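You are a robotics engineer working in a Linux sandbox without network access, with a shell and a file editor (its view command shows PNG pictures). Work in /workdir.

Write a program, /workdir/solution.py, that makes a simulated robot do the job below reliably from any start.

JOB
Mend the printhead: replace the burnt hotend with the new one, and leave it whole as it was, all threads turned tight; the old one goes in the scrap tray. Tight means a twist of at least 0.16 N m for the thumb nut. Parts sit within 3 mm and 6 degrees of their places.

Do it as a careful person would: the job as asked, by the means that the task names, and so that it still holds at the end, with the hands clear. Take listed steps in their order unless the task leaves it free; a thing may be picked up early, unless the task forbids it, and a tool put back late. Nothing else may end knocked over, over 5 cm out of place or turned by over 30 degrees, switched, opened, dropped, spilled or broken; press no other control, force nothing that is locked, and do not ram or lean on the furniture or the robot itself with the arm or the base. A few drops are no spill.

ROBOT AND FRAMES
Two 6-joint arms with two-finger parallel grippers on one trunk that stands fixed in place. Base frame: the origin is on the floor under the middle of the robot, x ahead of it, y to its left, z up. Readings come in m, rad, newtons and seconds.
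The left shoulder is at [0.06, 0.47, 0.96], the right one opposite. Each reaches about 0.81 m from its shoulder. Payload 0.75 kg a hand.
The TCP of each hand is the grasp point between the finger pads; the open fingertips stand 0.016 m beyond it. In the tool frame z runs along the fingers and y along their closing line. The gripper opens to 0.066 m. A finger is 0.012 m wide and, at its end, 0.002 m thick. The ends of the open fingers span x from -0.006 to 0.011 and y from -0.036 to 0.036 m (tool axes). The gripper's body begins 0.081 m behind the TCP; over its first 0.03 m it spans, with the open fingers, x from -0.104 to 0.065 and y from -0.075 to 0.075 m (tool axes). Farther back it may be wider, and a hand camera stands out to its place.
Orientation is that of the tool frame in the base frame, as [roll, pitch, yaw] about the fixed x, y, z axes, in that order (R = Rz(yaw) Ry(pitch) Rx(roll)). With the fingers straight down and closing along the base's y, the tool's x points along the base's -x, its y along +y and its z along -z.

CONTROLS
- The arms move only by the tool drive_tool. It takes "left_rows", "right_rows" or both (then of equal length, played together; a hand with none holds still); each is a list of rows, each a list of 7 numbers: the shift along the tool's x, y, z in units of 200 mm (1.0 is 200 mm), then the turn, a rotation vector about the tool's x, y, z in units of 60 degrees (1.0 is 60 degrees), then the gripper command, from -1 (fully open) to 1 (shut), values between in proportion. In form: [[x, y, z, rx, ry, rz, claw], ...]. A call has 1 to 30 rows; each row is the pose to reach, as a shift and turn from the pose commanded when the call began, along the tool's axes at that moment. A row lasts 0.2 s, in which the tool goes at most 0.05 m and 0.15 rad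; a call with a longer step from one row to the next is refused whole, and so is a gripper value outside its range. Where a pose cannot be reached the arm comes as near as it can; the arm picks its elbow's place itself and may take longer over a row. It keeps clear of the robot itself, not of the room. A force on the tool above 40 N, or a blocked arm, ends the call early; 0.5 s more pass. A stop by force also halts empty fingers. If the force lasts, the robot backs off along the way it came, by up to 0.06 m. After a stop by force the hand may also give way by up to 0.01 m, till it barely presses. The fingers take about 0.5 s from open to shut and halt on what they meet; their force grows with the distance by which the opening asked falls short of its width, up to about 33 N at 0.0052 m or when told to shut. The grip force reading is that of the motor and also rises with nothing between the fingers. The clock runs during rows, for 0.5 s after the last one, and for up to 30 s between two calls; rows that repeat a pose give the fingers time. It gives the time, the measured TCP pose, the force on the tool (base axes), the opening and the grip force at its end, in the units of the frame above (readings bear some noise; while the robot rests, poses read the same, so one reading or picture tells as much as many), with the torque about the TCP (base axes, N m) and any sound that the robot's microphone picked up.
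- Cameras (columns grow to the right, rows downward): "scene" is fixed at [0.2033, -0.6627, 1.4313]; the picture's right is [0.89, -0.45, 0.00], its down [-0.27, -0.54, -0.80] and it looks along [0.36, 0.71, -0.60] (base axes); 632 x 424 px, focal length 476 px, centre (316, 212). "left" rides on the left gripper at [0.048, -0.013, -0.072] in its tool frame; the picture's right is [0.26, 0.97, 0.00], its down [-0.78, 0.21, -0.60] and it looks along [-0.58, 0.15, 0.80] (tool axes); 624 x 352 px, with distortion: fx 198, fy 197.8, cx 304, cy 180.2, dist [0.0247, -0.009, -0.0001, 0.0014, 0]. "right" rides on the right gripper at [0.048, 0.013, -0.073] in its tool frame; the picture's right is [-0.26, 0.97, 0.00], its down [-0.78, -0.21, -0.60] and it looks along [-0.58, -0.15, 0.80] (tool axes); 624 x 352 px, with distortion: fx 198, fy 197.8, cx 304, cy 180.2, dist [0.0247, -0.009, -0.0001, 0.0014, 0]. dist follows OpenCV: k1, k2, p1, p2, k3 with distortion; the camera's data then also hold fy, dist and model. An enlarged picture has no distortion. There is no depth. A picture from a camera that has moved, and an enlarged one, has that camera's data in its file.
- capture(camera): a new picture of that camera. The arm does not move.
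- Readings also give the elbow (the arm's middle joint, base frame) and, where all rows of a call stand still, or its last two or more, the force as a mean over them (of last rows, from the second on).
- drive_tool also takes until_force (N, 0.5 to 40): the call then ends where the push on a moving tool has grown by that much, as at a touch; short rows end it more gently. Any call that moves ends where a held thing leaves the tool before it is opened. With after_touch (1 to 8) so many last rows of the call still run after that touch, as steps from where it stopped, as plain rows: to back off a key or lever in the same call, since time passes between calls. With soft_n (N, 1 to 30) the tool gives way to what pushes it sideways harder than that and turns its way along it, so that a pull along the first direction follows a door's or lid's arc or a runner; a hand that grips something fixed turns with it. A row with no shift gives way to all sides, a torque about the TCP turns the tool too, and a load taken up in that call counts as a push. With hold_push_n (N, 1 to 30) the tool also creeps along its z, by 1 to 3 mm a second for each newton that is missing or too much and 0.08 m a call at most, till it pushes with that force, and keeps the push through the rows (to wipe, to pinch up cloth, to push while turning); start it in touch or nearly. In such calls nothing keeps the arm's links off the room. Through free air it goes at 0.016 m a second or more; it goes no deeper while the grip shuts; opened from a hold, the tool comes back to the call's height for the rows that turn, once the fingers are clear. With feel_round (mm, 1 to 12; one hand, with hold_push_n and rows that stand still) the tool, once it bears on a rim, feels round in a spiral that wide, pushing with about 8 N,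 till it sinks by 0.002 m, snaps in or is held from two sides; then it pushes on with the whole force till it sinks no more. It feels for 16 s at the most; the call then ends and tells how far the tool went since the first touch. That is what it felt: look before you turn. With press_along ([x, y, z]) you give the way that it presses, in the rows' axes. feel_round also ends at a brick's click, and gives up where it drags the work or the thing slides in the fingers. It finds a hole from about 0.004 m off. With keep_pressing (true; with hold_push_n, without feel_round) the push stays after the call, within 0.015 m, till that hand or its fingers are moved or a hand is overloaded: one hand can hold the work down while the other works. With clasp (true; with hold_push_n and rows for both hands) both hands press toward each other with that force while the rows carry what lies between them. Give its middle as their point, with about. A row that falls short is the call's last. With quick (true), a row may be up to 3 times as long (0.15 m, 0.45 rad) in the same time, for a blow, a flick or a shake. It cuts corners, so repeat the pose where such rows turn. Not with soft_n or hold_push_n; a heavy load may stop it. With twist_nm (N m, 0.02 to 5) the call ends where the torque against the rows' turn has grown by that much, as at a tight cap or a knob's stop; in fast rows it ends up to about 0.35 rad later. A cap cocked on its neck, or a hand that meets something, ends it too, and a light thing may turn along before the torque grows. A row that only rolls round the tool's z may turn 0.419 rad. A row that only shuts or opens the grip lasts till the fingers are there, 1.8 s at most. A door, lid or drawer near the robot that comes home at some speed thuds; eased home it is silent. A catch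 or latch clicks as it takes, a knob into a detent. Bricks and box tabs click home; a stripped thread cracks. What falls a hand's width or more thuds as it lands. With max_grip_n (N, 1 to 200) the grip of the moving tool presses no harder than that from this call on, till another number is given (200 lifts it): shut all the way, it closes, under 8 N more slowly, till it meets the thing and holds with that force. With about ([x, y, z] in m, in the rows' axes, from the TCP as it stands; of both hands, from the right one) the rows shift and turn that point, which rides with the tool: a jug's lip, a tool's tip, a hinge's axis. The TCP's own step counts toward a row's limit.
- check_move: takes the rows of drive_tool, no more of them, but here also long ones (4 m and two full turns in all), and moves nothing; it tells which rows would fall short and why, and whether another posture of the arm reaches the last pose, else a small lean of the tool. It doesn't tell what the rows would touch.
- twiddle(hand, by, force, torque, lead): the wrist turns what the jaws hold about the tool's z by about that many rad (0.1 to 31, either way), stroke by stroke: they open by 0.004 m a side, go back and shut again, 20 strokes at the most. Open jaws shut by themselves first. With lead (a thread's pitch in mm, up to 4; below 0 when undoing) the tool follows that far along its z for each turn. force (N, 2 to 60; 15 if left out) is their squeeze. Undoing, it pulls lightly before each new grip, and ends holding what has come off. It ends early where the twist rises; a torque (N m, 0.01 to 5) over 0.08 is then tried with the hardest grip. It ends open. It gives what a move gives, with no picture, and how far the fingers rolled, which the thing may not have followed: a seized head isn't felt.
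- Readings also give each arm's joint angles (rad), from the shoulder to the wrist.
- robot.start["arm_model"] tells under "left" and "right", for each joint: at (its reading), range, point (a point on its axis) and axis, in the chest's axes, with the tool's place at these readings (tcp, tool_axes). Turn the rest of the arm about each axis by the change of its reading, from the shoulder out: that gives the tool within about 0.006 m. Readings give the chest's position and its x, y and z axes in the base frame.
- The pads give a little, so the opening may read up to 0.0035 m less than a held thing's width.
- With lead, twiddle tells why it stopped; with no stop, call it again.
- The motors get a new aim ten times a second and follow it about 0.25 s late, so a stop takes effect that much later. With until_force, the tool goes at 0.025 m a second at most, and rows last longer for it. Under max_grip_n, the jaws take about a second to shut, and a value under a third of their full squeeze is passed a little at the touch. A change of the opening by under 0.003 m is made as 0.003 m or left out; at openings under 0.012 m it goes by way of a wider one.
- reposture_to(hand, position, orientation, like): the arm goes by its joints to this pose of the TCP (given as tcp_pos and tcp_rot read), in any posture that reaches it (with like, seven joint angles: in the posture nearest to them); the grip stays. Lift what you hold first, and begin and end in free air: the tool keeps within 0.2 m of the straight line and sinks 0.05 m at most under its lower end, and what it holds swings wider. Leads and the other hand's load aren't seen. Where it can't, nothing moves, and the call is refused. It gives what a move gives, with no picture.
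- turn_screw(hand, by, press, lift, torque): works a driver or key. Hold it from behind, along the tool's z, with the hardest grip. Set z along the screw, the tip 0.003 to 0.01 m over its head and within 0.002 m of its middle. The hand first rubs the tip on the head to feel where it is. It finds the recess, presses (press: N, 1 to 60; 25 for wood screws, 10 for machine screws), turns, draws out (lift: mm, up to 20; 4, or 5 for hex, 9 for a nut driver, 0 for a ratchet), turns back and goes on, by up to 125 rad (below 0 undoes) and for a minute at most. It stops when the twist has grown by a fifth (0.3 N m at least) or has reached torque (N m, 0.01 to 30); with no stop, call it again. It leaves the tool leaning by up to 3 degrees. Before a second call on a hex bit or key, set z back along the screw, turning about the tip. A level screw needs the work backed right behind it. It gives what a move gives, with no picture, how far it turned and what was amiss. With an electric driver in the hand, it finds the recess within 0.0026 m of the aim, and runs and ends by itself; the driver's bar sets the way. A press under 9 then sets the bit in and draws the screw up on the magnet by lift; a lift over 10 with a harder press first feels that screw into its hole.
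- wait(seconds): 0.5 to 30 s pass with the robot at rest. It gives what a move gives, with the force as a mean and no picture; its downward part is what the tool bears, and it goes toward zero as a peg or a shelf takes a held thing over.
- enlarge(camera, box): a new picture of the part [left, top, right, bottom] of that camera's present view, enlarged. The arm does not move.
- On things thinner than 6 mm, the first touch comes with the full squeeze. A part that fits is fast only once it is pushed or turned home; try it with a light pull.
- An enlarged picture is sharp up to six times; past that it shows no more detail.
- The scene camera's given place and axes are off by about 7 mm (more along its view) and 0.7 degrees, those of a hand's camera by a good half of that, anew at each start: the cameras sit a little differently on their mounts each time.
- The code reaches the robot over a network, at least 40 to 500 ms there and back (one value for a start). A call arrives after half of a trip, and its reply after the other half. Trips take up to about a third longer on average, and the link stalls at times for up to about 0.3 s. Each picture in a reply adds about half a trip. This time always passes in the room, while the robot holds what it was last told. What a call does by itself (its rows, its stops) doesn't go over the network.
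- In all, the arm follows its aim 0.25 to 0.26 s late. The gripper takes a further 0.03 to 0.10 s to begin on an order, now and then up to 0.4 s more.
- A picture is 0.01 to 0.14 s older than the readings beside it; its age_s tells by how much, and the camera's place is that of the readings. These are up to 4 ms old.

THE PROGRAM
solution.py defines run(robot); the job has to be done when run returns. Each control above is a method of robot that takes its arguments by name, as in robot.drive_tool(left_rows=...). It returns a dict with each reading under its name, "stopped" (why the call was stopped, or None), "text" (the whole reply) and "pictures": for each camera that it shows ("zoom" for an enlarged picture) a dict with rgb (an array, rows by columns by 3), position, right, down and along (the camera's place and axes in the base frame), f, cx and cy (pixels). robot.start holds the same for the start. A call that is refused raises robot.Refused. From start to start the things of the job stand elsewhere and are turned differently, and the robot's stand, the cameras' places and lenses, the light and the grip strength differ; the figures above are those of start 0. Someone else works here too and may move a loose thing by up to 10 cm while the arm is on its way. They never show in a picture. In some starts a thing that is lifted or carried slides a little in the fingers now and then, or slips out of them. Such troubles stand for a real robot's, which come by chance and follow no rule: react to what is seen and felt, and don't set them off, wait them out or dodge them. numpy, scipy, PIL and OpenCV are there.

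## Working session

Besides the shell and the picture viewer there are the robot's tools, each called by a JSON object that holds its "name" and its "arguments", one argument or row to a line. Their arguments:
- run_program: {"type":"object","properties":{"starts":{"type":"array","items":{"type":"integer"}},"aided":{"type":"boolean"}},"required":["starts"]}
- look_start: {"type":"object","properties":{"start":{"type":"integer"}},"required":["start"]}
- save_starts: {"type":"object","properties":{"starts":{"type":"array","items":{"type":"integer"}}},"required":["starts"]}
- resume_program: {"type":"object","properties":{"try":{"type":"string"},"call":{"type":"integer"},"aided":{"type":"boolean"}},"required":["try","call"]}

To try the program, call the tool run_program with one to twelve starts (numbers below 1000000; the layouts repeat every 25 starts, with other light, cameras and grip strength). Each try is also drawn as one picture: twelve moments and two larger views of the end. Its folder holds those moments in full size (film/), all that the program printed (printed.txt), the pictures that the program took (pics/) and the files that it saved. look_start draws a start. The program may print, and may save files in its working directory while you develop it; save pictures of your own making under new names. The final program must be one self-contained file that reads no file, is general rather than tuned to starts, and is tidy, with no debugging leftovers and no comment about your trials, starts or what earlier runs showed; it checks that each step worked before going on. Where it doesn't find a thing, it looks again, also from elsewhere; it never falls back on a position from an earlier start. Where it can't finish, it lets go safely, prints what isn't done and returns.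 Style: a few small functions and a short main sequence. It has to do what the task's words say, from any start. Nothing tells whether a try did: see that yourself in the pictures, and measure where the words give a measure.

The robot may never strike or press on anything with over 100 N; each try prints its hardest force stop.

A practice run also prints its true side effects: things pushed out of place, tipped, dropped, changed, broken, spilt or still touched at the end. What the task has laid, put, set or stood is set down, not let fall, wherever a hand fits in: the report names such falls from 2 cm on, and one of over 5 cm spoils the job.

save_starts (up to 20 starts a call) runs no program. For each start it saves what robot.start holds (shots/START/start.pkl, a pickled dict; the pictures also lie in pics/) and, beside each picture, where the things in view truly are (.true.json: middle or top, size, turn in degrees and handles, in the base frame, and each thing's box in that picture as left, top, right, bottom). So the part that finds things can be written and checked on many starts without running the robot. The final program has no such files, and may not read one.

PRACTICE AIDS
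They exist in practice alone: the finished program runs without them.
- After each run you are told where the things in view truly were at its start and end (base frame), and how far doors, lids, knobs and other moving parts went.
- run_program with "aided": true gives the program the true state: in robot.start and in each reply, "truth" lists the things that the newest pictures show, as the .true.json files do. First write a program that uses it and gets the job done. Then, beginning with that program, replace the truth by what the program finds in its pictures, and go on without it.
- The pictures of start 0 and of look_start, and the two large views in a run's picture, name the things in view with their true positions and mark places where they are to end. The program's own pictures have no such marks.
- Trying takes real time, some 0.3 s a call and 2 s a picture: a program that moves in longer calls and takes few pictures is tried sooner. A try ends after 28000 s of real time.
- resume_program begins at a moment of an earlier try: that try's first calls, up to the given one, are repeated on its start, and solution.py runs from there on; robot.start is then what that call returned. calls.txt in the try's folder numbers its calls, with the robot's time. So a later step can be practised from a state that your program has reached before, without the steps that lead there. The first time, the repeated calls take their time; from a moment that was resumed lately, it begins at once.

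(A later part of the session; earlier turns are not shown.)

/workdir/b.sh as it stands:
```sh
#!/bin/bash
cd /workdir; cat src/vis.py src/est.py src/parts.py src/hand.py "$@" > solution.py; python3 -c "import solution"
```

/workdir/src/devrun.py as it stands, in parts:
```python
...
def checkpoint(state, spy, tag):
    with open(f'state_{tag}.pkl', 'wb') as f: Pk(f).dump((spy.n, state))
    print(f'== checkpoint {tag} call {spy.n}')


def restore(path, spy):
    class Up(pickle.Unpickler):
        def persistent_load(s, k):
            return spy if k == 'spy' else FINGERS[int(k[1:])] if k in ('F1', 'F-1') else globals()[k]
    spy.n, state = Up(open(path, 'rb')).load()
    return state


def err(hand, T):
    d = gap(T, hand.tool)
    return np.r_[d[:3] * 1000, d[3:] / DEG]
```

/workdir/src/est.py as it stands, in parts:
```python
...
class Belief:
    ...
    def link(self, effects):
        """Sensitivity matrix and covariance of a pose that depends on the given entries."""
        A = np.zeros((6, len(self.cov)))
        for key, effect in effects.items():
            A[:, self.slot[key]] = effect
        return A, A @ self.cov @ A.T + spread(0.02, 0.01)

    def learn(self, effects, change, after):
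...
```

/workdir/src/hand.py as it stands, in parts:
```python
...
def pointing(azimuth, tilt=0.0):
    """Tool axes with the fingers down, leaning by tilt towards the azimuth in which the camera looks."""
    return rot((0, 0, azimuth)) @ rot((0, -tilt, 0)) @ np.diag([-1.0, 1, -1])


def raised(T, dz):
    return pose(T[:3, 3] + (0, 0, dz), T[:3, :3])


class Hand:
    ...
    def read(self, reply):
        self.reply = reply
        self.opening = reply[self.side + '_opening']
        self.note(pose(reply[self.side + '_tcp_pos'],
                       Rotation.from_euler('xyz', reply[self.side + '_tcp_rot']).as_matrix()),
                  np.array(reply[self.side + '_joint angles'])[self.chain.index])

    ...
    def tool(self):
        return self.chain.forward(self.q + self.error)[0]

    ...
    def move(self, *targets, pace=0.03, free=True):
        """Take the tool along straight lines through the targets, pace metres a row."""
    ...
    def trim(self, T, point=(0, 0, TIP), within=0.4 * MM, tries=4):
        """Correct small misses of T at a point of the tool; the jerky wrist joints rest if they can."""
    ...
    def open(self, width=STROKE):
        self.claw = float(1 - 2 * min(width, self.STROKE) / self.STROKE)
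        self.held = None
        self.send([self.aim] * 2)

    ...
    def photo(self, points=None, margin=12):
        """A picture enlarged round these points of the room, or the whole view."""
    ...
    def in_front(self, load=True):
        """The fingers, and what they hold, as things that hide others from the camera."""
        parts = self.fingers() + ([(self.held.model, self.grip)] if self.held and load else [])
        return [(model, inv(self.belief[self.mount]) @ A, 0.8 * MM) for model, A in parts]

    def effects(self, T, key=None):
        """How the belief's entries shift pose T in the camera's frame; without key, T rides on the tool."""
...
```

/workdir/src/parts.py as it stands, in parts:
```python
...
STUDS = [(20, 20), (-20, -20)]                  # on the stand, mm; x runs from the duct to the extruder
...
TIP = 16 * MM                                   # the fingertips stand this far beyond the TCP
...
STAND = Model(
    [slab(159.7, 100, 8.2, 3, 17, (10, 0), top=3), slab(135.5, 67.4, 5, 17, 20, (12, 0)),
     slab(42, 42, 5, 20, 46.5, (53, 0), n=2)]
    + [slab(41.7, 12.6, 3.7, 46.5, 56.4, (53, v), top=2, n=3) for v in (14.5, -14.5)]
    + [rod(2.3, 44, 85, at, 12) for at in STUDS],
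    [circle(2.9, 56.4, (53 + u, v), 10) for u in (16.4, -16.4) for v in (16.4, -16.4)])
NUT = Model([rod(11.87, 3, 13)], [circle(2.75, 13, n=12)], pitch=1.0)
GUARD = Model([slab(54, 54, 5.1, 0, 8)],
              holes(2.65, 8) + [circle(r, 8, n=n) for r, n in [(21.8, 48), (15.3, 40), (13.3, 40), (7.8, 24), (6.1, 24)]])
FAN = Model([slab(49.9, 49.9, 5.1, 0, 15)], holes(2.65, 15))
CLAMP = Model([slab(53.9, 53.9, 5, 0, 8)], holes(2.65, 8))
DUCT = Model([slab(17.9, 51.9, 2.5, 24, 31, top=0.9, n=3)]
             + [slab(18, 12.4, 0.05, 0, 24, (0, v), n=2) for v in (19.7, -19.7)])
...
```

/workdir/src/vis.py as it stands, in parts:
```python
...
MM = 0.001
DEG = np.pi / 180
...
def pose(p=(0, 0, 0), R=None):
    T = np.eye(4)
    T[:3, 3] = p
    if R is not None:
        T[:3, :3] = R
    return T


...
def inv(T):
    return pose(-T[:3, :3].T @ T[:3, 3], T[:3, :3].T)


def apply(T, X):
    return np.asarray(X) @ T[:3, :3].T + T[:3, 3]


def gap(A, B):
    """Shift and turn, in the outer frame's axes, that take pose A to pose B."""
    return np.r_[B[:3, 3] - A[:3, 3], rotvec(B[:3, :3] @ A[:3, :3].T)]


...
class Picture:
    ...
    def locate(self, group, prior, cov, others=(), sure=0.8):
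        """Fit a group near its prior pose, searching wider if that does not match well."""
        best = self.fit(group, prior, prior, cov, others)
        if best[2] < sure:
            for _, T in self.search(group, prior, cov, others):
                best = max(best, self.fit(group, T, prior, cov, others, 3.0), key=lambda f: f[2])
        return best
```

View /workdir/start0/pics/000_scene.png

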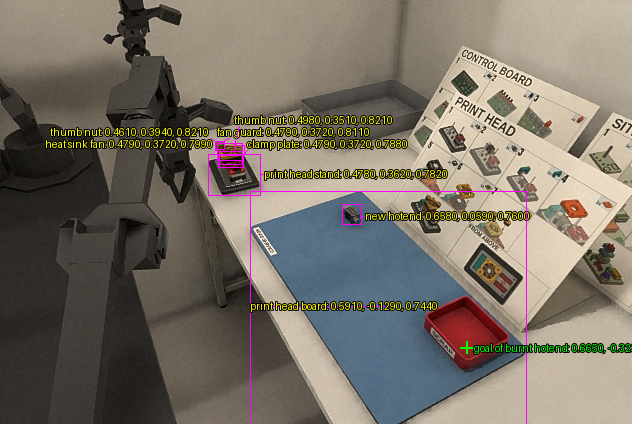

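```bash
cd /workdir; ls runs/010_start13 runs/010_start13/pics; cat runs/010_start13/printed.txt | tail -80; cat tmp/sf.py; cat tmp/mont.py
```

```text
runs/010_start13:
calls.txt
film
film.png
fits.pkl
log.pkl
pics
printed.txt
solution.py
state_nut.pkl

runs/010_start13/pics:
000_left.json
000_left.png
000_right.json
000_right.png
000_scene.json
000_scene.png
002_zoom.json
002_zoom.png
005_zoom.json
005_zoom.png
007_zoom.json
007_zoom.png
016_zoom.json
016_zoom.png
022_zoom.json
022_zoom.png
027_zoom.json
027_zoom.png
035_zoom.json
035_zoom.png
041_zoom.json
041_zoom.png
044_zoom.json
044_zoom.png
045_zoom.json
045_zoom.png
048_zoom.json
048_zoom.png
049_zoom.json
049_zoom.png
052_zoom.json
052_zoom.png
053_zoom.json
053_zoom.png
056_zoom.json
056_zoom.png
057_zoom.json
057_zoom.png
nut 0.8026024610684511 [20.07 20.49 76.68]
  # 37 twiddle None ['fingers rolled: -6.283', 'strokes: 7']
time: 171.2
left_tcp_pos: [0.5262, 0.2783, 0.8326]
left_tcp_rot: [3.133, -0.063, -1.269]
left_wrist_force: [2.0, -0.6, 0.5]
left_mean force: [1.14, -0.8, 0.71]
left_wrist_torque: [0.04, 0.23, 0.02]
left_opening: 0.0659
left_grip_force: 0.1
left_joint angles: [0.368, 0.646, 0.0, 1.381, 0.063, 1.084, 2.211]
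left_elbow: [0.273, 0.3879, 1.1638]
right_tcp_pos: [0.3517, -0.0425, 0.973]
right_tcp_rot: [-3.131, -0.01, -3.141]
right_wrist_force: [0.0, 0.4, 0.0]
right_mean force: [0.06, -0.09, 0.05]
right_wrist_torque: [0.01, 0.0, -0.02]
right_opening: 0.066
right_grip_force: 0.1
right_joint angles: [0.97, 0.609, 0.0, 0.96, 0.003, 1.587, 0.969]
right_elbow: [0.1837, -0.2881, 1.1721]
chest position: [0.0, 0.0001, 0.96]
chest axes: [[1.0, 0.0, 0.0], [0.0, 1.0, 0.0], [0.0, 0.0, 1.0]]
fingers rolled: -6.283
strokes: 7
[ 4.29 -1.66 -3.82 -1.39  0.2  13.54]
see 38 0.89 [-0.49 -0.15 -0.12] [ 0.03 -0.04 -0.06] 249.5
nut 0.7518327997590966 [20.39 20.27 77.01]
  # 40 twiddle the arm has no room for the strokes ['fingers rolled: -0.244', 'strokes: 3', 'stopped: the arm has no room for the strokes']
time: 205.2
left_tcp_pos: [0.5249, 0.279, 0.8283]
left_tcp_rot: [3.093, -0.042, -0.473]
left_wrist_force: [2.0, 1.2, -0.7]
left_wrist_torque: [0.05, -0.17, -0.12]
left_opening: 0.0224
left_grip_force: 13.5
left_joint angles: [0.368, 0.646, 0.0, 1.398, 0.061, 1.063, 3.007]
left_elbow: [0.273, 0.3879, 1.1638]
right_tcp_pos: [0.3517, -0.0425, 0.973]
right_tcp_rot: [-3.131, -0.01, -3.14]
right_wrist_force: [0.8, -0.4, -0.9]
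right_wrist_torque: [0.03, 0.01, -0.02]
right_opening: 0.066
right_grip_force: 0.0
right_joint angles: [0.97, 0.609, 0.0, 0.96, 0.003, 1.587, 0.969]
right_elbow: [0.1837, -0.2881, 1.1721]
chest position: [0.0001, 0.0001, 0.96]
chest axes: [[1.0, 0.0, -0.0001], [0.0, 1.0, 0.0], [0.0001, 0.0, 1.0]]
fingers rolled: -0.244
strokes: 3
stopped: the arm has no room for the strokes
[ 2.54 -1.08 -8.25 -1.35  0.58 59.05]
see 41 0.8 [0.3  1.78 1.63] [-0.4   0.39 -0.52] 322.9
nut 0.7123546521598976 [19.8  20.31 77.26]
  # 43 twiddle the arm has no room for the strokes ['fingers rolled: -0.244', 'strokes: 3', 'stopped: the arm has no room for the strokes']
time: 232.0
left_tcp_pos: [0.5271, 0.2773, 0.8299]
left_tcp_rot: [3.089, -0.053, -0.555]
left_wrist_force: [-0.9, 1.1, 1.0]
left_wrist_torque: [-0.13, -0.2, -0.02]
left_opening: 0.0214
left_grip_force: 13.1
left_joint angles: [0.367, 0.648, 0.0, 1.388, 0.07, 1.066, 2.918]
left_elbow: [0.2729, 0.3881, 1.1629]
right_tcp_pos: [0.3517, -0.0425, 0.973]
right_tcp_rot: [-3.131, -0.01, -3.14]
right_wrist_force: [-0.4, -0.1, -0.6]
right_wrist_torque: [-0.03, -0.01, -0.03]
right_opening: 0.066
right_grip_force: 0.0
right_joint angles: [0.97, 0.609, 0.0, 0.96, 0.003, 1.587, 0.969]
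right_elbow: [0.1837, -0.2881, 1.1721]
chest position: [0.0001, 0.0001, 0.96]
chest axes: [[1.0, 0.0, -0.0001], [0.0, 1.0, 0.0], [0.0001, 0.0, 1.0]]
fingers rolled: -0.244
strokes: 3
stopped: the arm has no room for the strokes
[ 5.97 -3.2  -6.45 -2.16  0.38 53.92]
see 44 0.83 [-0.32  0.7   1.  ] [-0.17  0.1  -0.16] 314.1
nut 0.706531571307725 [19.78 20.31 77.44]
"show fits: sf.py run cols call..."
import sys,pickle,glob,re
sys.path[:0]=['/workdir','/workdir/tmp']
import numpy as np,cv2
from PIL import Image
import types
S=types.ModuleType('S');sys.modules['S']=S
exec(''.join(open(f'/workdir/src/{f}.py').read() for f in('vis','est','parts','hand')),S.__dict__)
from mont import mont
np.set_printoptions(precision=2,suppress=True,linewidth=200)
def model(n): return S.FINGERS[int(n[1:])] if n in('F1','F-1') else getattr(S,n)
def rundir(r): return r if '/' in r else glob.glob(f'/workdir/runs/{r}*')[0]
def picof(run,f):
    import json
    d=rundir(run)
    for j in sorted(glob.glob(d+'/pics/*_zoom.json')):
        if j not in _J: _J[j]=json.load(open(j))
    c=[j for j in _J if j.startswith(d+'/') and np.allclose(_J[j]['position'],f['data']['position'],atol=1e-6) and all(abs(_J[j][k]-f['data'][k])<1e-6 for k in('cx','cy','f','age_s'))]
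    return S.Picture(dict(f['data'],rgb=np.array(Image.open(c[0][:-4]+'png').convert('RGB'))))
_J={}
def fits(run): return pickle.load(open(rundir(run)+'/fits.pkl','rb'))
def unpack(f): return [(model(n),A) for n,A in f['group']],[(model(n),A,g) for n,A,g in f['others']]
def overlay(pic,items,scale=1,g=0.75):
    im=cv2.resize((255*(pic.rgb/255.)**g).astype(np.uint8),None,fx=scale,fy=scale,interpolation=cv2.INTER_CUBIC)
    for k,(grp,T,oth) in enumerate(items):
        P,t,w=pic.showing(grp,T,oth)
        for p in (pic.project(S.apply(T,P[w>0]))+0.5)*scale-0.5:
            cv2.circle(im,tuple(np.round(p*16).astype(int)),10,[(0,255,255),(255,0,255),(0,255,0)][k%3],-1,cv2.LINE_AA,4)
    return im
def show(run,calls,cols=3,scale=1,plain=False):
    F=fits(run);ims=[]
    for c in calls:
        fs=[f for f in F if f['call']==c]
        last={}
        for f in fs:
            k=f['group'][0][0]
            if k not in last or f['match']>=last[k]['match']: last[k]=f
        pic=picof(run,fs[0])
        im=overlay(pic,[] if plain else [(unpack(f)[0],f['T'],unpack(f)[1]) for f in last.values()],scale)
        cv2.putText(im,f'{c} '+' '.join(f"{k}:{f['match']:.2f}" for k,f in last.items()),(4,16),0,0.55,(255,0,0),2);ims.append(im)
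    mont(ims,'/workdir/tmp/a.png',cols)
if __name__=='__main__':
    a=[x for x in sys.argv[1:] if not x.startswith('-')]
    show(a[0],[int(x) for x in a[2:]],int(a[1]),1.5 if '-b' in sys.argv else 1,'-p' in sys.argv)
import sys
from PIL import Image
def mont(files,out,cols=3,size=None):
    ims=[Image.open(f).convert('RGB') if isinstance(f,str) else Image.fromarray(f) for f in files]
    if size: ims=[i.resize(size) for i in ims]
    w=max(i.width for i in ims);h=max(i.height for i in ims)
    rows=(len(ims)+cols-1)//cols
    M=Image.new('RGB',(w*cols,h*rows))
    for i,im in enumerate(ims): M.paste(im,(w*(i%cols),h*(i//cols)))
    M.save(out)
if __name__=='__main__':
    mont(sys.argv[3:],sys.argv[1],int(sys.argv[2]))
```

```bash
cd /workdir; python3 tmp/mont.py tmp/a.png 3 runs/010_start13/pics/{005,007,016,027,035,045}_zoom.png; cat runs/010_start13/calls.txt | head -60; cat tmp/ba.py tmp/spec.py tmp/vt.py
```

```text
1 3.2 s drive_tool
2 3.3 s enlarge
3 6.4 s drive_tool
4 6.5 s enlarge
5 11.1 s drive_tool
6 11.2 s enlarge
7 12.6 s drive_tool
8 15.5 s drive_tool
9 17.3 s drive_tool
10 19.0 s drive_tool
11 20.6 s drive_tool
12 22.2 s drive_tool
13 22.3 s enlarge
14 24.3 s drive_tool
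15 25.9 s drive_tool
16 27.6 s drive_tool
17 29.2 s drive_tool
18 29.3 s enlarge
19 31.1 s drive_tool
20 32.7 s drive_tool
21 34.3 s drive_tool
22 34.6 s enlarge
23 36.5 s drive_tool
24 38.1 s drive_tool
25 39.9 s drive_tool
26 41.5 s drive_tool
27 43.1 s drive_tool
28 43.2 s enlarge
29 45.1 s drive_tool
30 46.8 s drive_tool
31 48.4 s drive_tool
32 50.1 s drive_tool
33 50.2 s enlarge
34 82.5 s twiddle
35 82.6 s enlarge
36 82.9 s enlarge
37 171.2 s twiddle
38 171.3 s enlarge
39 171.5 s enlarge
40 205.2 s twiddle
41 205.3 s enlarge
42 205.5 s enlarge
43 232.0 s twiddle
44 232.1 s enlarge
45 232.3 s enlarge
from vt import *
I=np.eye(4)
def corners(sp): return np.vstack([*sp[0],*sp[1]])*MM
def bundle(spec,P,free,views,sigs=(3,2,2,1.5,1.5,1,1,1),prior=0.3):
    """views: list of dict(pic, groups=[dict(parts=[(name,A)],T)], others=[])"""
    for sig in sigs:
        sp=spec(P);M={k:Model(*v) for k,v in sp.items()}
        dC={k:[] for k in sp}
        for f in free:
            Q=dict(P);Q[f]+=0.01;sq=spec(Q)
            for k in sp: dC[k].append((corners(sq[k])-corners(sp[k]))/0.01)
        dC={k:np.array(v) for k,v in dC.items()}
        Hs=np.eye(len(free))*prior;bs=np.zeros(len(free));keep=[];sup=np.zeros((2,len(free)));rs=[]
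        for v in views:
            pic=v['pic']
            allp=[(M[n],g['T']@A) for g in v['groups'] for n,A in g['parts']]
            c=0
            for g in v['groups']:
                T=g['T'];Js,Jp,Ws,Os=[],[],[],[]
                for nme,A in g['parts']:
                    m=M[nme];TA=T@A
                    i,w=pic.visible(m,TA,[(o,B,-1e-4) for j,(o,B) in enumerate(allp) if j!=c]+v.get('others',[]));c+=1
                    if not len(i): continue
                    X=apply(TA,m.points[i]);px,n,off,sc=match(pic,X,m.tangent[i]@TA[:3,:3].T,sig*max(1,pic.f[0]/600))
                    gr=np.c_[n*pic.f,-np.sum(n*(px-pic.c),1)]/X[:,2:]
                    a,b,t=m.ends;dP=dC[nme][:,a[i]]*(1-t[i])+dC[nme][:,b[i]]*t[i]
                    jp=np.einsum('fij,ij->if',dP,gr@TA[:3,:3])
                    Jp.append(jp);Js.append(np.c_[gr,np.cross(X-T[:3,3],gr)]);Ws.append(w*sc);Os.append(off)
                    on=(np.abs(jp)>0.3);sup+=[w@on,(w*(sc>0.15))@on]
                if not Js: continue
                J,Jp,W,o=np.vstack(Js),np.vstack(Jp),np.concatenate(Ws),np.concatenate(Os)
                A_=np.linalg.inv(J.T@(J*W[:,None])+np.diag([1e4]*3+[10]*3)*g.get('stiff',1));B=J.T@(Jp*W[:,None]);b=J.T@(W*o)
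                Hs+=Jp.T@(Jp*W[:,None])-B.T@A_@B;bs+=Jp.T@(W*o)-B.T@A_@b
                keep.append((g,A_,B,b));rs.append(np.sqrt((W*o*o).sum()/W.sum()))
        dp=np.clip(np.linalg.solve(Hs,bs),-1,1)
        for f,d in zip(free,dp): P[f]+=d
        for g,A_,B,b in keep: g['T']=moved(g['T'],A_@(b-B@dp))
    sd=np.sqrt(np.diag(np.linalg.inv(Hs)))
    print('rms',np.mean(rs).round(3),' '.join(f'{f}={P[f]:.2f}({sup[1,k]/(sup[0,k]+1e-9):.1f})' for k,f in enumerate(free)))
    return {k:Model(*v) for k,v in spec(P).items()}
from vis import *
H=[(20,20),(-20,20),(-20,-20),(20,-20)]
P0=dict(bx=160,by=100,bu=10,br=10,bz0=3,bz1=15,bc=2, px=136,py=68,pu=12,pr=4,pz=20,
 ax=42,ay=14,au=53,av=15,ar=4,az0=45,az1=53,ac=1.2, su=16,sv=16,sr=2.7,sz=54,
 gl=54,gr=5,gz0=67,gz1=75,gh=2.5,gp=20,gb=21.5,g1=15.7,g2=13.7,g3=7.7,g4=5.7,gzr=75,
 cl=54,cr=5,cz0=44,cz1=52,cc=0.8,cf=0.3, fl=50,fr=5,
 nr=11.8,nz0=78,nz1=88,nh=2.4,np=20,
 dx=18,dy=52,du=-39,dr=3,dz0=43,dz1=51,dc=1.5,lx=18,ly=12,lv=20,
 ml=42,mu=52,mc=5,mz=45)
def spec(P):
    p=type('p',(),P)
    hs=lambda d:[(d*a/20,d*b/20) for a,b in H]
    return dict(
     stand=([slab(p.bx,p.by,p.br,p.bz0,p.bz1,(p.bu,0),top=p.bc),slab(p.px,p.py,p.pr,p.bz1,p.pz,(p.pu,0)),
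             slab(p.ml,p.ml,p.mc,p.pz,p.mz,(p.mu,0),n=2)]+
            [slab(p.ax,p.ay,p.ar,p.az0,p.az1,(p.au,s*p.av),top=p.ac,n=3) for s in(1,-1)],
            [circle(p.sr,p.az1,(p.au+a*p.su,b*p.sv),10) for a in(1,-1) for b in (1,-1)]),
     guard=([slab(p.gl,p.gl,p.gr,p.gz0,p.gz1)],[circle(p.gh,p.gz1,h,12) for h in hs(p.gp)]+[circle(p.gb,p.gz1,n=48)]+[circle(r,p.gz1,n=n) for r,n in((p.g1,40),(p.g2,40),(p.g3,24),(p.g4,24))]),
     clamp=([slab(p.cl,p.cl,p.cr,p.cz0,p.cz1)],[]),
     fan=([slab(p.fl,p.fl,p.fr,p.cz1,p.gz0)],[]),
     nuts=([rod(p.nr,p.nz0,p.nz1,h) for h in hs(p.np)[::2]],[circle(p.nh,p.nz1,h,12) for h in hs(p.np)[::2]]),
     duct=([slab(p.dx,p.dy,p.dr,p.dz0,p.dz1,(p.du,0),top=p.dc,n=3)]+[slab(p.lx,p.ly,0.06,p.pz,p.dz0,(p.du,s*p.lv),n=2) for s in(1,-1)],[]))
import sys,pickle,glob
sys.path[:0]=['/workdir/src','/workdir/tmp']
from vis import *
from mont import mont
np.set_printoptions(precision=3,suppress=True,linewidth=200)
def load(f):
    d=pickle.load(open(f,'rb'));p=Picture(d['p']);p.rd=d['rd'];p.truth=d.get('truth');p.name=f;return p
def match(pic,X,t,sig):
    px,n=pic.normals(X,t)
    off,st=pic.edges(px,n,int(np.ceil(2.5*sig))+1)
    sc=st*np.exp(-0.5*(off/sig)**2);k=sc.argmax(1);r=np.arange(len(k))
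    return px,n,np.where(sc[r,k]>0,off[r,k],0),sc[r,k]
def fit(pic,parts,T,sigs=(8,8,5,5,3,3,2,1.5,1,1),others=(),verbose=False):
    "parts: list of (model, pose in the group)"
    for sig in sigs:
        Xs,ts,ws=[],[],[]
        for m,A in parts:
            i,w=pic.visible(m,T@A,[(o,T@B,-1e-4) for o,B in parts if o is not m or B is not A]+list(others))
            Xs.append(apply(T@A,m.points[i]));ts.append(m.tangent[i]@(T@A)[:3,:3].T);ws.append(w)
        X,t,w=np.vstack(Xs),np.vstack(ts),np.concatenate(ws)
        px,n,off,sc=match(pic,X,t,sig)
        g=np.c_[n*pic.f,-np.sum(n*(px-pic.c),1)]/X[:,2:]
        J=np.c_[g,np.cross(X-T[:3,3],g)]
        W=w*sc
        d=np.linalg.solve(J.T@(J*W[:,None])+np.diag([1e4]*3+[10]*3),J.T@(W*off))
        T=moved(T,d)
    return T,(w*(sc>0.1)).sum()/w.sum()
def draw(pic,parts,T,scale=2,crop=None,others=()):
    im=cv2.resize(pic.rgb,None,fx=scale,fy=scale,interpolation=cv2.INTER_CUBIC)
    for m,A in parts:
        i,w=pic.visible(m,T@A,[(o,T@B,-1e-4) for o,B in parts if o is not m or B is not A]+list(others))
        for p in (pic.project(apply(T@A,m.points[i]))+0.5)*scale-0.5:
            cv2.circle(im,tuple(np.round(p*16).astype(int)),14,(0,255,255) ,-1,cv2.LINE_AA,4)
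    return im
def ortho(pic,T,z,x0,x1,y0,y1,res=8,grid=10,plane='z'):
    xs=x0+(np.arange((x1-x0)*res))/res;ys=y1-(np.arange((y1-y0)*res))/res
    Xg,Yg=np.meshgrid(xs,ys);Z=np.full_like(Xg,z)
    P=np.stack({'z':[Xg,Yg,Z],'y':[Xg,Z,Yg],'x':[Z,Xg,Yg]}[plane],-1)*MM
    im=pic.sample(pic.rgb,pic.project(apply(T,P)))
    im=(255*(im/255.)**0.7).astype(np.uint8)
    for x in range(int(np.ceil(x0/grid))*grid,x1,grid):
        im[::4,(x-x0)*res]=(0,255,255);cv2.putText(im,str(x),((x-x0)*res+2,10),0,0.4,(255,0,255))
    for y in range(int(np.ceil((y0+1)/grid))*grid,y1+1,grid):
        im[(y1-y)*res,::4]=(0,255,255);cv2.putText(im,str(y),(2,(y1-y)*res-2),0,0.4,(255,0,255))
    return im
```

View /workdir/tmp/a.png

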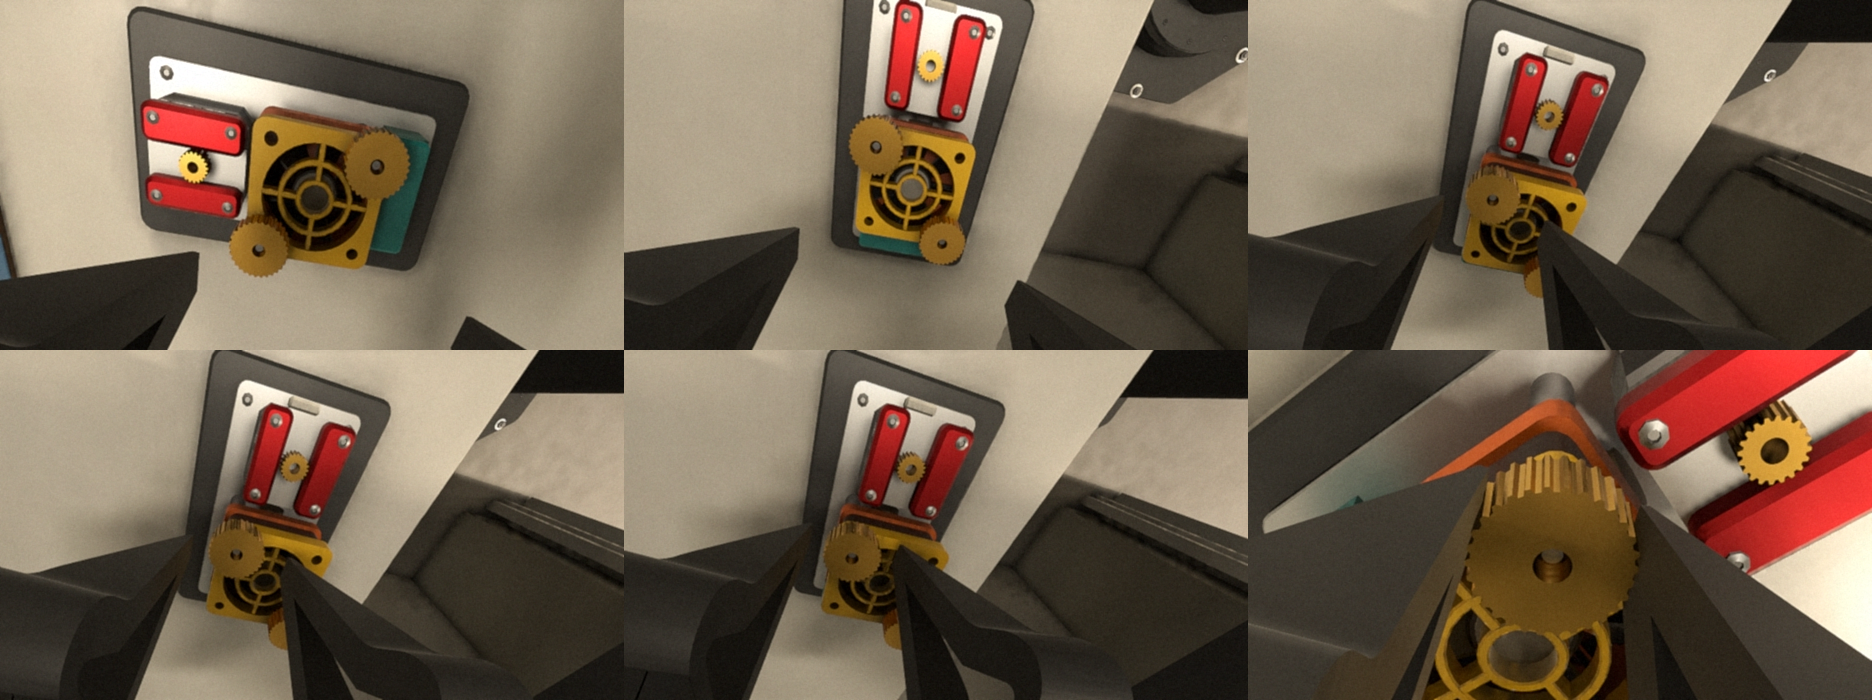

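```bash
cd /workdir; cat > src/x7.py <<'EOF'

def main(robot):
    print(os.getcwd(), os.listdir('.'))
    B, L = restore('/workdir/runs/010_start13/state_nut.pkl', robot)
    L.read(robot.start)
    grp = [(STAND, pose()), (DUCT, pose((-.039, 0, .02))), (CLAMP, pose((0, 0, .044))), (FAN, pose((0, 0, .052))), (GUARD, pose((0, 0, .067)))] + [(NUT, pose((u * MM, v * MM, .075))) for u, v in STUDS]
    def see(group=grp):
        S = B['stand']
        pic = L.photo(apply(S, [(u, v, z) for u in (-.06, .08) for v in (-.04, .04) for z in (.02, .085)]))
        eff = L.effects(S, 'stand'); prior = inv(L.camera) @ S
        T, cov, m = pic.locate(group, prior, B.link(eff)[1], L.in_front())
        d = gap(prior, T); print('see', robot.n, round(m, 2), d[:3] * 1000, d[3:] / DEG, pic.f[0])
        if m > 0.7: B.learn(eff, gap(prior, T), cov)
        print([(t['name'], t['centre'], t.get('yaw')) for t in robot.truth or [] if 'nut' in t['name'] or 'stand' in t['name']])
    def at(z): return B['stand'] @ pose((.02, .02, z + TIP), pointing(np.pi))
    def roll(to, claw, **k):
        d = (to - L.aim[5]) * L.roll_sense
        n = int(abs(d) / 0.41) + 1
        rows = [[0, 0, 0, 0, 0, 0, claw]] + [[0, 0, 0, 0, 0, float(d * j / n / (60 * DEG)), claw] for j in range(1, n + 1)]
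        L.claw = claw
        L.read(robot.drive_tool(left_rows=rows, **k)); L.aim[5] = to
        r = L.reply
        print('roll', robot.n, r['time'], 'q5', L.q[5].round(3), 'err', err(L, at(0.0795))[:3], 'axis', (inv(B['stand']) @ L.tool)[:2, 2] / DEG, 'open', L.opening, r['left_grip_force'], r['left_wrist_force'], r['left_wrist_torque'])
    wide = 1 - 2 * 0.034 / 0.066
    for k in range(4):
        roll(-2.8, wide)
        roll(2.8, 1.0, max_grip_n=15)
        see(grp[:-2])
        print(robot.truth)
EOF
./b.sh src/devrun.py src/x7.py
```

```text
(no output)
```

{"name": "resume_program", "arguments": {
  "try": "010_start13",
  "call": 33,
  "aided": true
}}

```text
start 13: the program crashed; ended at 50 s after 0 calls; force stops 0; side effects: none; picture: runs/011_start13/film.png
truly, at the start (base frame, m): print head stand middle [0.503, 0.291, 0.782], turned -90.0 degrees; new hotend middle [0.653, 0.046, 0.76], turned 91.0 degrees; clamp plate middle [0.503, 0.301, 0.788], turned -90.0 degrees; heat sink fan middle [0.503, 0.301, 0.799], turned -90.0 degrees; fan guard middle [0.503, 0.301, 0.811], turned -90.0 degrees; air duct middle [0.503, 0.34, 0.776], turned -90.0 degrees; thumb nut middle [0.523, 0.281, 0.821], turned -90.0 degrees; thumb nut middle [0.483, 0.321, 0.821], turned -90.0 degrees; scrap tray top [0.646, -0.336, 0.752], turned -91.0 degrees; print head board middle [0.58, -0.14, 0.744], turned -91.0 degrees
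truly, at the end (base frame, m): print head stand middle [0.503, 0.291, 0.782], turned -90.0 degrees; new hotend middle [0.653, 0.046, 0.76], turned 91.0 degrees; clamp plate middle [0.503, 0.301, 0.788], turned -90.0 degrees; heat sink fan middle [0.503, 0.301, 0.799], turned -90.0 degrees; fan guard middle [0.503, 0.301, 0.811], turned -90.0 degrees; air duct middle [0.503, 0.34, 0.776], turned -90.0 degrees; thumb nut middle [0.523, 0.281, 0.821], turned -90.0 degrees; thumb nut middle [0.483, 0.321, 0.821], turned -90.0 degrees; burnt hotend middle [0.503, 0.308, 0.772], turned 52.0 degrees; scrap tray top [0.646, -0.336, 0.752], turned -91.0 degrees; print head board middle [0.58, -0.14, 0.744], turned -91.0 degrees
Traceback (most recent call last):
KeyError: 'run'
```

{"name": "resume_program", "arguments": {
  "try": "010_start13",
  "call": 33,
  "aided": true
}}

```text
start 13: the program ran to its end; ended at 84 s after 12 calls; force stops 0; side effects: ph nut1 is still touched; picture: runs/012_start13/film.png
truly, at the start (base frame, m): print head stand middle [0.503, 0.291, 0.782], turned -90.0 degrees; new hotend middle [0.653, 0.046, 0.76], turned 91.0 degrees; clamp plate middle [0.503, 0.301, 0.788], turned -90.0 degrees; heat sink fan middle [0.503, 0.301, 0.799], turned -90.0 degrees; fan guard middle [0.503, 0.301, 0.811], turned -90.0 degrees; air duct middle [0.503, 0.34, 0.776], turned -90.0 degrees; thumb nut middle [0.523, 0.281, 0.821], turned -90.0 degrees; thumb nut middle [0.483, 0.321, 0.821], turned -90.0 degrees; scrap tray top [0.646, -0.336, 0.752], turned -91.0 degrees; print head board middle [0.58, -0.14, 0.744], turned -91.0 degrees
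truly, at the end (base frame, m): print head stand middle [0.503, 0.291, 0.782], turned -89.0 degrees; new hotend middle [0.653, 0.046, 0.76], turned 91.0 degrees; clamp plate middle [0.503, 0.301, 0.788], turned -89.0 degrees; heat sink fan middle [0.503, 0.301, 0.799], turned -89.0 degrees; fan guard middle [0.503, 0.301, 0.811], turned -89.0 degrees; air duct middle [0.503, 0.34, 0.776], turned -89.0 degrees; thumb nut middle [0.523, 0.281, 0.824], turned 84.0 degrees; thumb nut middle [0.483, 0.321, 0.821], turned -89.0 degrees; burnt hotend middle [0.503, 0.308, 0.772], turned 104.0 degrees; scrap tray top [0.646, -0.336, 0.752], turned -91.0 degrees; print head board middle [0.58, -0.14, 0.744], turned -91.0 degrees
top_z': [0.817, 0.83]}, {'name': 'thumb nut', 'centre': [0.483, 0.321, 0.821], 'size': [0.024, 0.024, 0.013], 'yaw': -89.0, 'tilt': 0, 'foot_top_z': [0.815, 0.828]}, {'name': 'burnt hotend', 'centre': [0.503, 0.308, 0.772], 'size': [0.024, 0.024, 0.066], 'yaw': 98.0, 'tilt': 90, 'foot_top_z': [0.76, 0.784]}, {'name': 'scrap tray', 'top': [0.646, -0.336, 0.752], 'size': [0.1, 0.09], 'yaw': -91.0}, {'name': 'print head board', 'centre': [0.58, -0.14, 0.744], 'size': [0.54, 0.3, 0.008], 'yaw': -91.0, 'tilt': 0, 'foot_top_z': [0.74, 0.748]}]
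roll 43 79.3 q5 -2.789 err [0.8  0.51 2.9 ] axis [-0.01  0.44] open 0.0337 0.0 [0.6, 0.1, -0.3] [-0.02, -0.07, -0.02]
roll 44 83.6 q5 2.785 err [ 0.86 -0.21  3.37] axis [0.19 0.41] open 0.0226 16.1 [-3.1, 0.1, 0.9] [-0.13, -0.22, -0.03]
see 45 0.86 [-0.11 -0.04  0.32] [-0.03  0.06 -0.02] 301.0
[('print head stand', [0.503, 0.291, 0.782], -89.0), ('thumb nut', [0.523, 0.281, 0.824], 84.0), ('thumb nut', [0.483, 0.321, 0.821], -89.0)]
[{'name': 'print head stand', 'centre': [0.503, 0.291, 0.782], 'size': [0.16, 0.1, 0.085], 'yaw': -89.0, 'tilt': 0, 'foot_top_z': [0.74, 0.825]}, {'name': 'new hotend', 'centre': [0.653, 0.046, 0.76], 'size': [0.024, 0.024, 0.066], 'yaw': 91.0, 'tilt': 90, 'foot_top_z': [0.748, 0.772]}, {'name': 'clamp plate', 'centre': [0.503, 0.301, 0.788], 'size': [0.054, 0.054, 0.008], 'yaw': -89.0, 'tilt': 0, 'foot_top_z': [0.784, 0.792]}, {'name': 'heat sink fan', 'centre': [0.503, 0.301, 0.799], 'size': [0.05, 0.05, 0.015], 'yaw': -89.0, 'tilt': 0, 'foot_top_z': [0.792, 0.807]}, {'name': 'fan guard', 'centre': [0.503, 0.301, 0.811], 'size': [0.054, 0.054, 0.008], 'yaw': -89.0, 'tilt': 0, 'foot_top_z': [0.807, 0.815]}, {'name': 'air duct', 'centre': [0.503, 0.34, 0.776], 'size': [0.018, 0.052, 0.031], 'yaw': -89.0, 'tilt': 0, 'foot_top_z': [0.76, 0.791]}, {'name': 'thumb nut', 'centre': [0.523, 0.281, 0.824], 'size': [0.024, 0.024, 0.013], 'yaw': 84.0, 'tilt': 0, 'foot_top_z': [0.818, 0.831]}, {'name': 'thumb nut', 'centre': [0.483, 0.321, 0.821], 'size': [0.024, 0.024, 0.013], 'yaw': -89.0, 'tilt': 0, 'foot_top_z': [0.815, 0.828]}, {'name': 'burnt hotend', 'centre': [0.503, 0.308, 0.772], 'size': [0.024, 0.024, 0.066], 'yaw': 103.0, 'tilt': 90, 'foot_top_z': [0.76, 0.784]}, {'name': 'scrap tray', 'top': [0.646, -0.336, 0.752], 'size': [0.1, 0.09], 'yaw':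 -91.0}, {'name': 'print head board', 'centre': [0.58, -0.14, 0.744], 'size': [0.54, 0.3, 0.008], 'yaw': -91.0, 'tilt': 0, 'foot_top_z': [0.74, 0.748]}]
```

```bash
cd /workdir; grep -v "^\[{" runs/012_start13/printed.txt | cut -c1-250
```

```text
/workdir/runs/012_start13 ['.link', 'solution.py', 'printed.txt', 'pics']
roll 34 53.8 q5 -2.788 err [0.35 0.18 0.61] axis [0.24 0.21] open 0.034 0.0 [4.4, -1.5, -0.2] [-0.01, 0.02, 0.0]
roll 35 58.1 q5 2.798 err [-0.05  0.1   1.41] axis [0.13 0.01] open 0.0224 15.9 [1.9, -1.5, 0.9] [-0.05, 0.03, -0.02]
see 36 0.81 [0.62 0.03 1.15] [-0.18  0.12  0.1 ] 298.5
[('print head stand', [0.503, 0.291, 0.782], -90.0), ('thumb nut', [0.523, 0.281, 0.822], -148.0), ('thumb nut', [0.483, 0.321, 0.821], -90.0)]
roll 37 62.3 q5 -2.785 err [0.19 1.05 1.79] axis [-0.02  0.16] open 0.0344 0.0 [-3.6, 2.0, -1.7] [-0.07, -0.1, 0.04]
roll 38 66.6 q5 2.792 err [0.28 0.55 2.67] axis [0.05 0.15] open 0.0226 12.7 [-4.0, 0.6, 0.3] [-0.13, -0.17, -0.01]
see 39 0.84 [0.07 0.12 0.25] [-0.06  0.08 -0.01] 299.7
[('print head stand', [0.503, 0.291, 0.782], -89.0), ('thumb nut', [0.523, 0.281, 0.823], 170.0), ('thumb nut', [0.483, 0.321, 0.821], -89.0)]
roll 40 70.6 q5 -2.788 err [0.26 0.07 2.68] axis [0.11 0.19] open 0.0335 0.1 [-2.3, 1.7, -1.2] [-0.03, -0.21, 0.02]
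roll 41 75.0 q5 2.796 err [0.76 0.06 3.15] axis [0.16 0.37] open 0.0227 13.0 [1.4, -0.6, 1.8] [0.06, -0.04, -0.05]
see 42 0.86 [-0.04  0.26  0.12] [-0.05  0.02  0.03] 301.0
[('print head stand', [0.503, 0.291, 0.782], -89.0), ('thumb nut', [0.523, 0.281, 0.823], 127.0), ('thumb nut', [0.483, 0.321, 0.821], -89.0)]
roll 43 79.3 q5 -2.789 err [0.8  0.51 2.9 ] axis [-0.01  0.44] open 0.0337 0.0 [0.6, 0.1, -0.3] [-0.02, -0.07, -0.02]
roll 44 83.6 q5 2.785 err [ 0.86 -0.21  3.37] axis [0.19 0.41] open 0.0226 16.1 [-3.1, 0.1, 0.9] [-0.13, -0.22, -0.03]
see 45 0.86 [-0.11 -0.04  0.32] [-0.03  0.06 -0.02] 301.0
[('print head stand', [0.503, 0.291, 0.782], -89.0), ('thumb nut', [0.523, 0.281, 0.824], 84.0), ('thumb nut', [0.483, 0.321, 0.821], -89.0)]
```

```bash
cd /workdir; python3 - <<'EOF'
s=open('src/x7.py').read()
i=s.index("    for k in range(4):")
s=s[:i]+'''    for k in range(17):
        roll(-2.8, wide)
        roll(2.8, 1.0, max_grip_n=15)
        if k >= 3:
            T0 = L.tool; L.move(raised(T0, 0.005), free=False)
            rise = (L.tool[2, 3] - T0[2, 3]) * 1000
            print('PULL', k, rise, L.reply['left_wrist_force'], L.opening)
            see(grp[:-2])
            if rise > 3.5:
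                L.move(raised(T0, 0.02), free=False); see(grp[:-2]); checkpoint((B, L), robot, 'off'); break
            L.move(T0, free=False)
'''
s=s.replace("    print(os.getcwd(), os.listdir('.'))\n","")
open('src/x7.py','w').write(s)
EOF
./b.sh src/devrun.py src/x7.py
```

```text
(no output)
```

{"name": "resume_program", "arguments": {
  "try": "010_start13",
  "call": 33,
  "aided": true
}}

```text
start 13: the program ran to its end; ended at 121 s after 27 calls; force stops 0; side effects: ph nut1 is still touched; picture: runs/013_start13/film.png
truly, at the start (base frame, m): print head stand middle [0.503, 0.291, 0.782], turned -90.0 degrees; new hotend middle [0.653, 0.046, 0.76], turned 91.0 degrees; clamp plate middle [0.503, 0.301, 0.788], turned -90.0 degrees; heat sink fan middle [0.503, 0.301, 0.799], turned -90.0 degrees; fan guard middle [0.503, 0.301, 0.811], turned -90.0 degrees; air duct middle [0.503, 0.34, 0.776], turned -90.0 degrees; thumb nut middle [0.523, 0.281, 0.821], turned -90.0 degrees; thumb nut middle [0.483, 0.321, 0.821], turned -90.0 degrees; scrap tray top [0.646, -0.336, 0.752], turned -91.0 degrees; print head board middle [0.58, -0.14, 0.744], turned -91.0 degrees
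truly, at the end (base frame, m): print head stand middle [0.503, 0.292, 0.782], turned -89.0 degrees; new hotend middle [0.653, 0.046, 0.76], turned 91.0 degrees; clamp plate middle [0.503, 0.302, 0.788], turned -89.0 degrees; heat sink fan middle [0.503, 0.302, 0.799], turned -89.0 degrees; fan guard middle [0.503, 0.302, 0.811], turned -89.0 degrees; air duct middle [0.502, 0.341, 0.776], turned -89.0 degrees; thumb nut middle [0.521, 0.283, 0.845], turned -33.0 degrees; thumb nut middle [0.482, 0.321, 0.821], turned -89.0 degrees; burnt hotend middle [0.502, 0.309, 0.772], turned 106.0 degrees; scrap tray top [0.646, -0.336, 0.752], turned -91.0 degrees; print head board middle [0.58, -0.14, 0.744], turned -91.0 degrees
1]
roll 37 66.2 q5 2.788 err [ 0.23 -0.12  1.66] axis [0.41 0.12] open 0.0226 12.2 [-1.4, -0.2, 0.3] [0.0, -0.31, -0.03]
roll 38 70.2 q5 -2.787 err [0.45 0.49 1.69] axis [0.18 0.22] open 0.0336 0.2 [1.9, -1.0, 0.2] [0.02, -0.04, 0.01]
roll 39 74.5 q5 2.783 err [0.52 0.08 2.06] axis [0.42 0.11] open 0.0227 13.1 [-0.7, -0.2, 1.1] [-0.05, -0.19, 0.0]
roll 40 78.1 q5 -2.786 err [0.42 0.49 2.07] axis [0.35 0.1 ] open 0.0337 0.1 [-0.3, 0.4, -1.1] [-0.1, -0.09, 0.06]
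roll 41 82.4 q5 2.789 err [0.43 0.08 2.47] axis [0.33 0.2 ] open 0.0228 12.7 [-1.9, 0.6, -0.1] [0.03, -0.19, -0.05]
PULL 3 0.5232222999094205 [5.0, -2.1, -5.3] 0.0228
see 43 0.86 [0.67 1.08 1.14] [-0.22  0.19 -0.03] 298.5
[('print head stand', [0.503, 0.291, 0.783], -89.0), ('thumb nut', [0.523, 0.281, 0.824], 87.0), ('thumb nut', [0.482, 0.321, 0.821], -89.0)]
roll 45 89.7 q5 -2.789 err [ 0.17 -0.1   2.3 ] axis [0.33 0.19] open 0.0338 0.1 [4.5, -2.1, -0.3] [0.08, 0.09, -0.04]
roll 46 93.9 q5 2.786 err [0.55 0.5  2.78] axis [0.31 0.4 ] open 0.0229 12.9 [3.6, -1.5, 0.4] [0.04, -0.08, -0.03]
PULL 4 0.6090866628170044 [7.9, -2.0, -4.9] 0.0229
see 48 0.86 [0.13 0.2  0.46] [-0.05  0.19 -0.11] 298.5
[('print head stand', [0.503, 0.291, 0.783], -89.0), ('thumb nut', [0.523, 0.282, 0.825], 45.0), ('thumb nut', [0.482, 0.321, 0.821], -89.0)]
roll 50 101.2 q5 -2.783 err [0.56 0.72 2.82] axis [0.16 0.53] open 0.0339 0.1 [2.7, -0.7, 0.2] [-0.07, 0.02, 0.02]
roll 51 105.7 q5 2.793 err [0.66 0.3  3.62] axis [0.24 0.61] open 0.0228 12.4 [6.0, -2.9, -1.0] [0.1, -0.05, -0.04]
PULL 5 0.20384163161857316 [2.9, -1.8, -3.7] 0.0228
see 53 0.85 [0.15 0.23 0.44] [-0.08  0.16 -0.06] 301.0
[('print head stand', [0.503, 0.291, 0.782], -89.0), ('thumb nut', [0.523, 0.282, 0.826], 6.0), ('thumb nut', [0.482, 0.321, 0.821], -89.0)]
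roll 55 112.8 q5 -2.783 err [-0.07  0.65  3.47] axis [0.12 0.54] open 0.0338 0.1 [2.1, -1.1, -0.2] [0.13, 0.16, -0.04]
roll 56 117.0 q5 2.785 err [0.62 0.84 4.25] axis [0.21 0.66] open 0.0226 12.6 [4.3, -2.1, 3.4] [0.1, -0.01, -0.08]
PULL 6 3.63207333926574 [-1.8, -0.7, -1.5] 0.0226
see 58 0.85 [-0.11  0.08  0.5 ] [-0.08  0.14 -0.07] 305.0
[('print head stand', [0.503, 0.292, 0.782], -89.0), ('thumb nut', [0.523, 0.282, 0.83], -33.0), ('thumb nut', [0.482, 0.321, 0.821], -89.0)]
see 60 0.84 [-0.36  0.37  0.1 ] [-0.05 -0.02  0.  ] 320.5
[('print head stand', [0.503, 0.292, 0.782], -89.0), ('thumb nut', [0.521, 0.283, 0.845], -33.0), ('thumb nut', [0.482, 0.321, 0.821], -89.0)]
== checkpoint off call 60
```

```bash
cd /workdir; cat $(ls -d runs/* | tail -1)/printed.txt | cut -c1-200
```

```text
roll 34 53.9 q5 -2.794 err [ 0.43 -0.03  0.49] axis [0.36 0.19] open 0.034 0.0 [3.6, -1.4, -0.4] [0.04, -0.04, -0.02]
roll 35 58.2 q5 2.789 err [-0.35  0.61  1.22] axis [ 0.14 -0.17] open 0.0224 15.9 [1.4, -1.4, 2.6] [0.03, 0.0, -0.01]
roll 36 62.0 q5 -2.788 err [0.34 0.59 1.09] axis [0.23 0.1 ] open 0.0344 0.0 [3.2, -1.1, -0.1] [0.09, 0.2, -0.01]
roll 37 66.2 q5 2.788 err [ 0.23 -0.12  1.66] axis [0.41 0.12] open 0.0226 12.2 [-1.4, -0.2, 0.3] [0.0, -0.31, -0.03]
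roll 38 70.2 q5 -2.787 err [0.45 0.49 1.69] axis [0.18 0.22] open 0.0336 0.2 [1.9, -1.0, 0.2] [0.02, -0.04, 0.01]
roll 39 74.5 q5 2.783 err [0.52 0.08 2.06] axis [0.42 0.11] open 0.0227 13.1 [-0.7, -0.2, 1.1] [-0.05, -0.19, 0.0]
roll 40 78.1 q5 -2.786 err [0.42 0.49 2.07] axis [0.35 0.1 ] open 0.0337 0.1 [-0.3, 0.4, -1.1] [-0.1, -0.09, 0.06]
roll 41 82.4 q5 2.789 err [0.43 0.08 2.47] axis [0.33 0.2 ] open 0.0228 12.7 [-1.9, 0.6, -0.1] [0.03, -0.19, -0.05]
PULL 3 0.5232222999094205 [5.0, -2.1, -5.3] 0.0228
see 43 0.86 [0.67 1.08 1.14] [-0.22  0.19 -0.03] 298.5
[('print head stand', [0.503, 0.291, 0.783], -89.0), ('thumb nut', [0.523, 0.281, 0.824], 87.0), ('thumb nut', [0.482, 0.321, 0.821], -89.0)]
roll 45 89.7 q5 -2.789 err [ 0.17 -0.1   2.3 ] axis [0.33 0.19] open 0.0338 0.1 [4.5, -2.1, -0.3] [0.08, 0.09, -0.04]
roll 46 93.9 q5 2.786 err [0.55 0.5  2.78] axis [0.31 0.4 ] open 0.0229 12.9 [3.6, -1.5, 0.4] [0.04, -0.08, -0.03]
PULL 4 0.6090866628170044 [7.9, -2.0, -4.9] 0.0229
see 48 0.86 [0.13 0.2  0.46] [-0.05  0.19 -0.11] 298.5
[('print head stand', [0.503, 0.291, 0.783], -89.0), ('thumb nut', [0.523, 0.282, 0.825], 45.0), ('thumb nut', [0.482, 0.321, 0.821], -89.0)]
roll 50 101.2 q5 -2.783 err [0.56 0.72 2.82] axis [0.16 0.53] open 0.0339 0.1 [2.7, -0.7, 0.2] [-0.07, 0.02, 0.02]
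roll 51 105.7 q5 2.793 err [0.66 0.3  3.62] axis [0.24 0.61] open 0.0228 12.4 [6.0, -2.9, -1.0] [0.1, -0.05, -0.04]
PULL 5 0.20384163161857316 [2.9, -1.8, -3.7] 0.0228
see 53 0.85 [0.15 0.23 0.44] [-0.08  0.16 -0.06] 301.0
[('print head stand', [0.503, 0.291, 0.782], -89.0), ('thumb nut', [0.523, 0.282, 0.826], 6.0), ('thumb nut', [0.482, 0.321, 0.821], -89.0)]
roll 55 112.8 q5 -2.783 err [-0.07  0.65  3.47] axis [0.12 0.54] open 0.0338 0.1 [2.1, -1.1, -0.2] [0.13, 0.16, -0.04]
roll 56 117.0 q5 2.785 err [0.62 0.84 4.25] axis [0.21 0.66] open 0.0226 12.6 [4.3, -2.1, 3.4] [0.1, -0.01, -0.08]
PULL 6 3.63207333926574 [-1.8, -0.7, -1.5] 0.0226
see 58 0.85 [-0.11  0.08  0.5 ] [-0.08  0.14 -0.07] 305.0
[('print head stand', [0.503, 0.292, 0.782], -89.0), ('thumb nut', [0.523, 0.282, 0.83], -33.0), ('thumb nut', [0.482, 0.321, 0.821], -89.0)]
see 60 0.84 [-0.36  0.37  0.1 ] [-0.05 -0.02  0.  ] 320.5
[('print head stand', [0.503, 0.292, 0.782], -89.0), ('thumb nut', [0.521, 0.283, 0.845], -33.0), ('thumb nut', [0.482, 0.321, 0.821], -89.0)]
== checkpoint off call 60
```

```bash
cd /workdir; python3 - <<'EOF'
s=open('src/x7.py').read()
s=s.replace("runs/010_start13/state_nut.pkl","runs/013_start13/state_off.pkl")
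s=s.replace("L.read(robot.drive_tool(left_rows=rows, **k)); L.aim[5] = to","L.read(robot.drive_tool(left_rows=rows, **k)); L.aim[5] = L.q[5] if L.reply['stopped'] else to")
s=s.replace("'q5', L.q[5].round(3)","'q5', L.q[5].round(3), 'lag', (L.q[5] - to).round(4)")
i=s.index("    for k in range(17):")
s=s[:i]+'''    def over(z):
        T = L.tool.copy(); T[:3, 3] = at(z)[:3, 3]; return T
    for z in (0.092, 0.086, 0.083):
        L.move(over(z), pace=0.005, free=False); print(z, err(L, at(0.0795))[:3], L.reply['left_wrist_force'])
        if z > 0.09: L.trim(over(z))
    see(grp[:-2])
    for k in range(9):
        if k: roll(2.8, wide)
        roll(-2.8, 1.0, max_grip_n=8, twist_nm=0.1)
        see(grp[:-2])
        if L.reply['stopped'] or k == 6: break
    checkpoint((B, L), robot, 'seated')
    for f in (8, 12, 16, 22):
        roll(1.0, wide)
        roll(1.0, 1.0, max_grip_n=f)
        for k in range(6):
            roll(L.aim[5] - 0.06, 1.0)
        see(grp[:-2])
'''
open('src/x8.py','w').write(s)
EOF
./b.sh src/devrun.py src/x8.py
```

```text
(no output)
```

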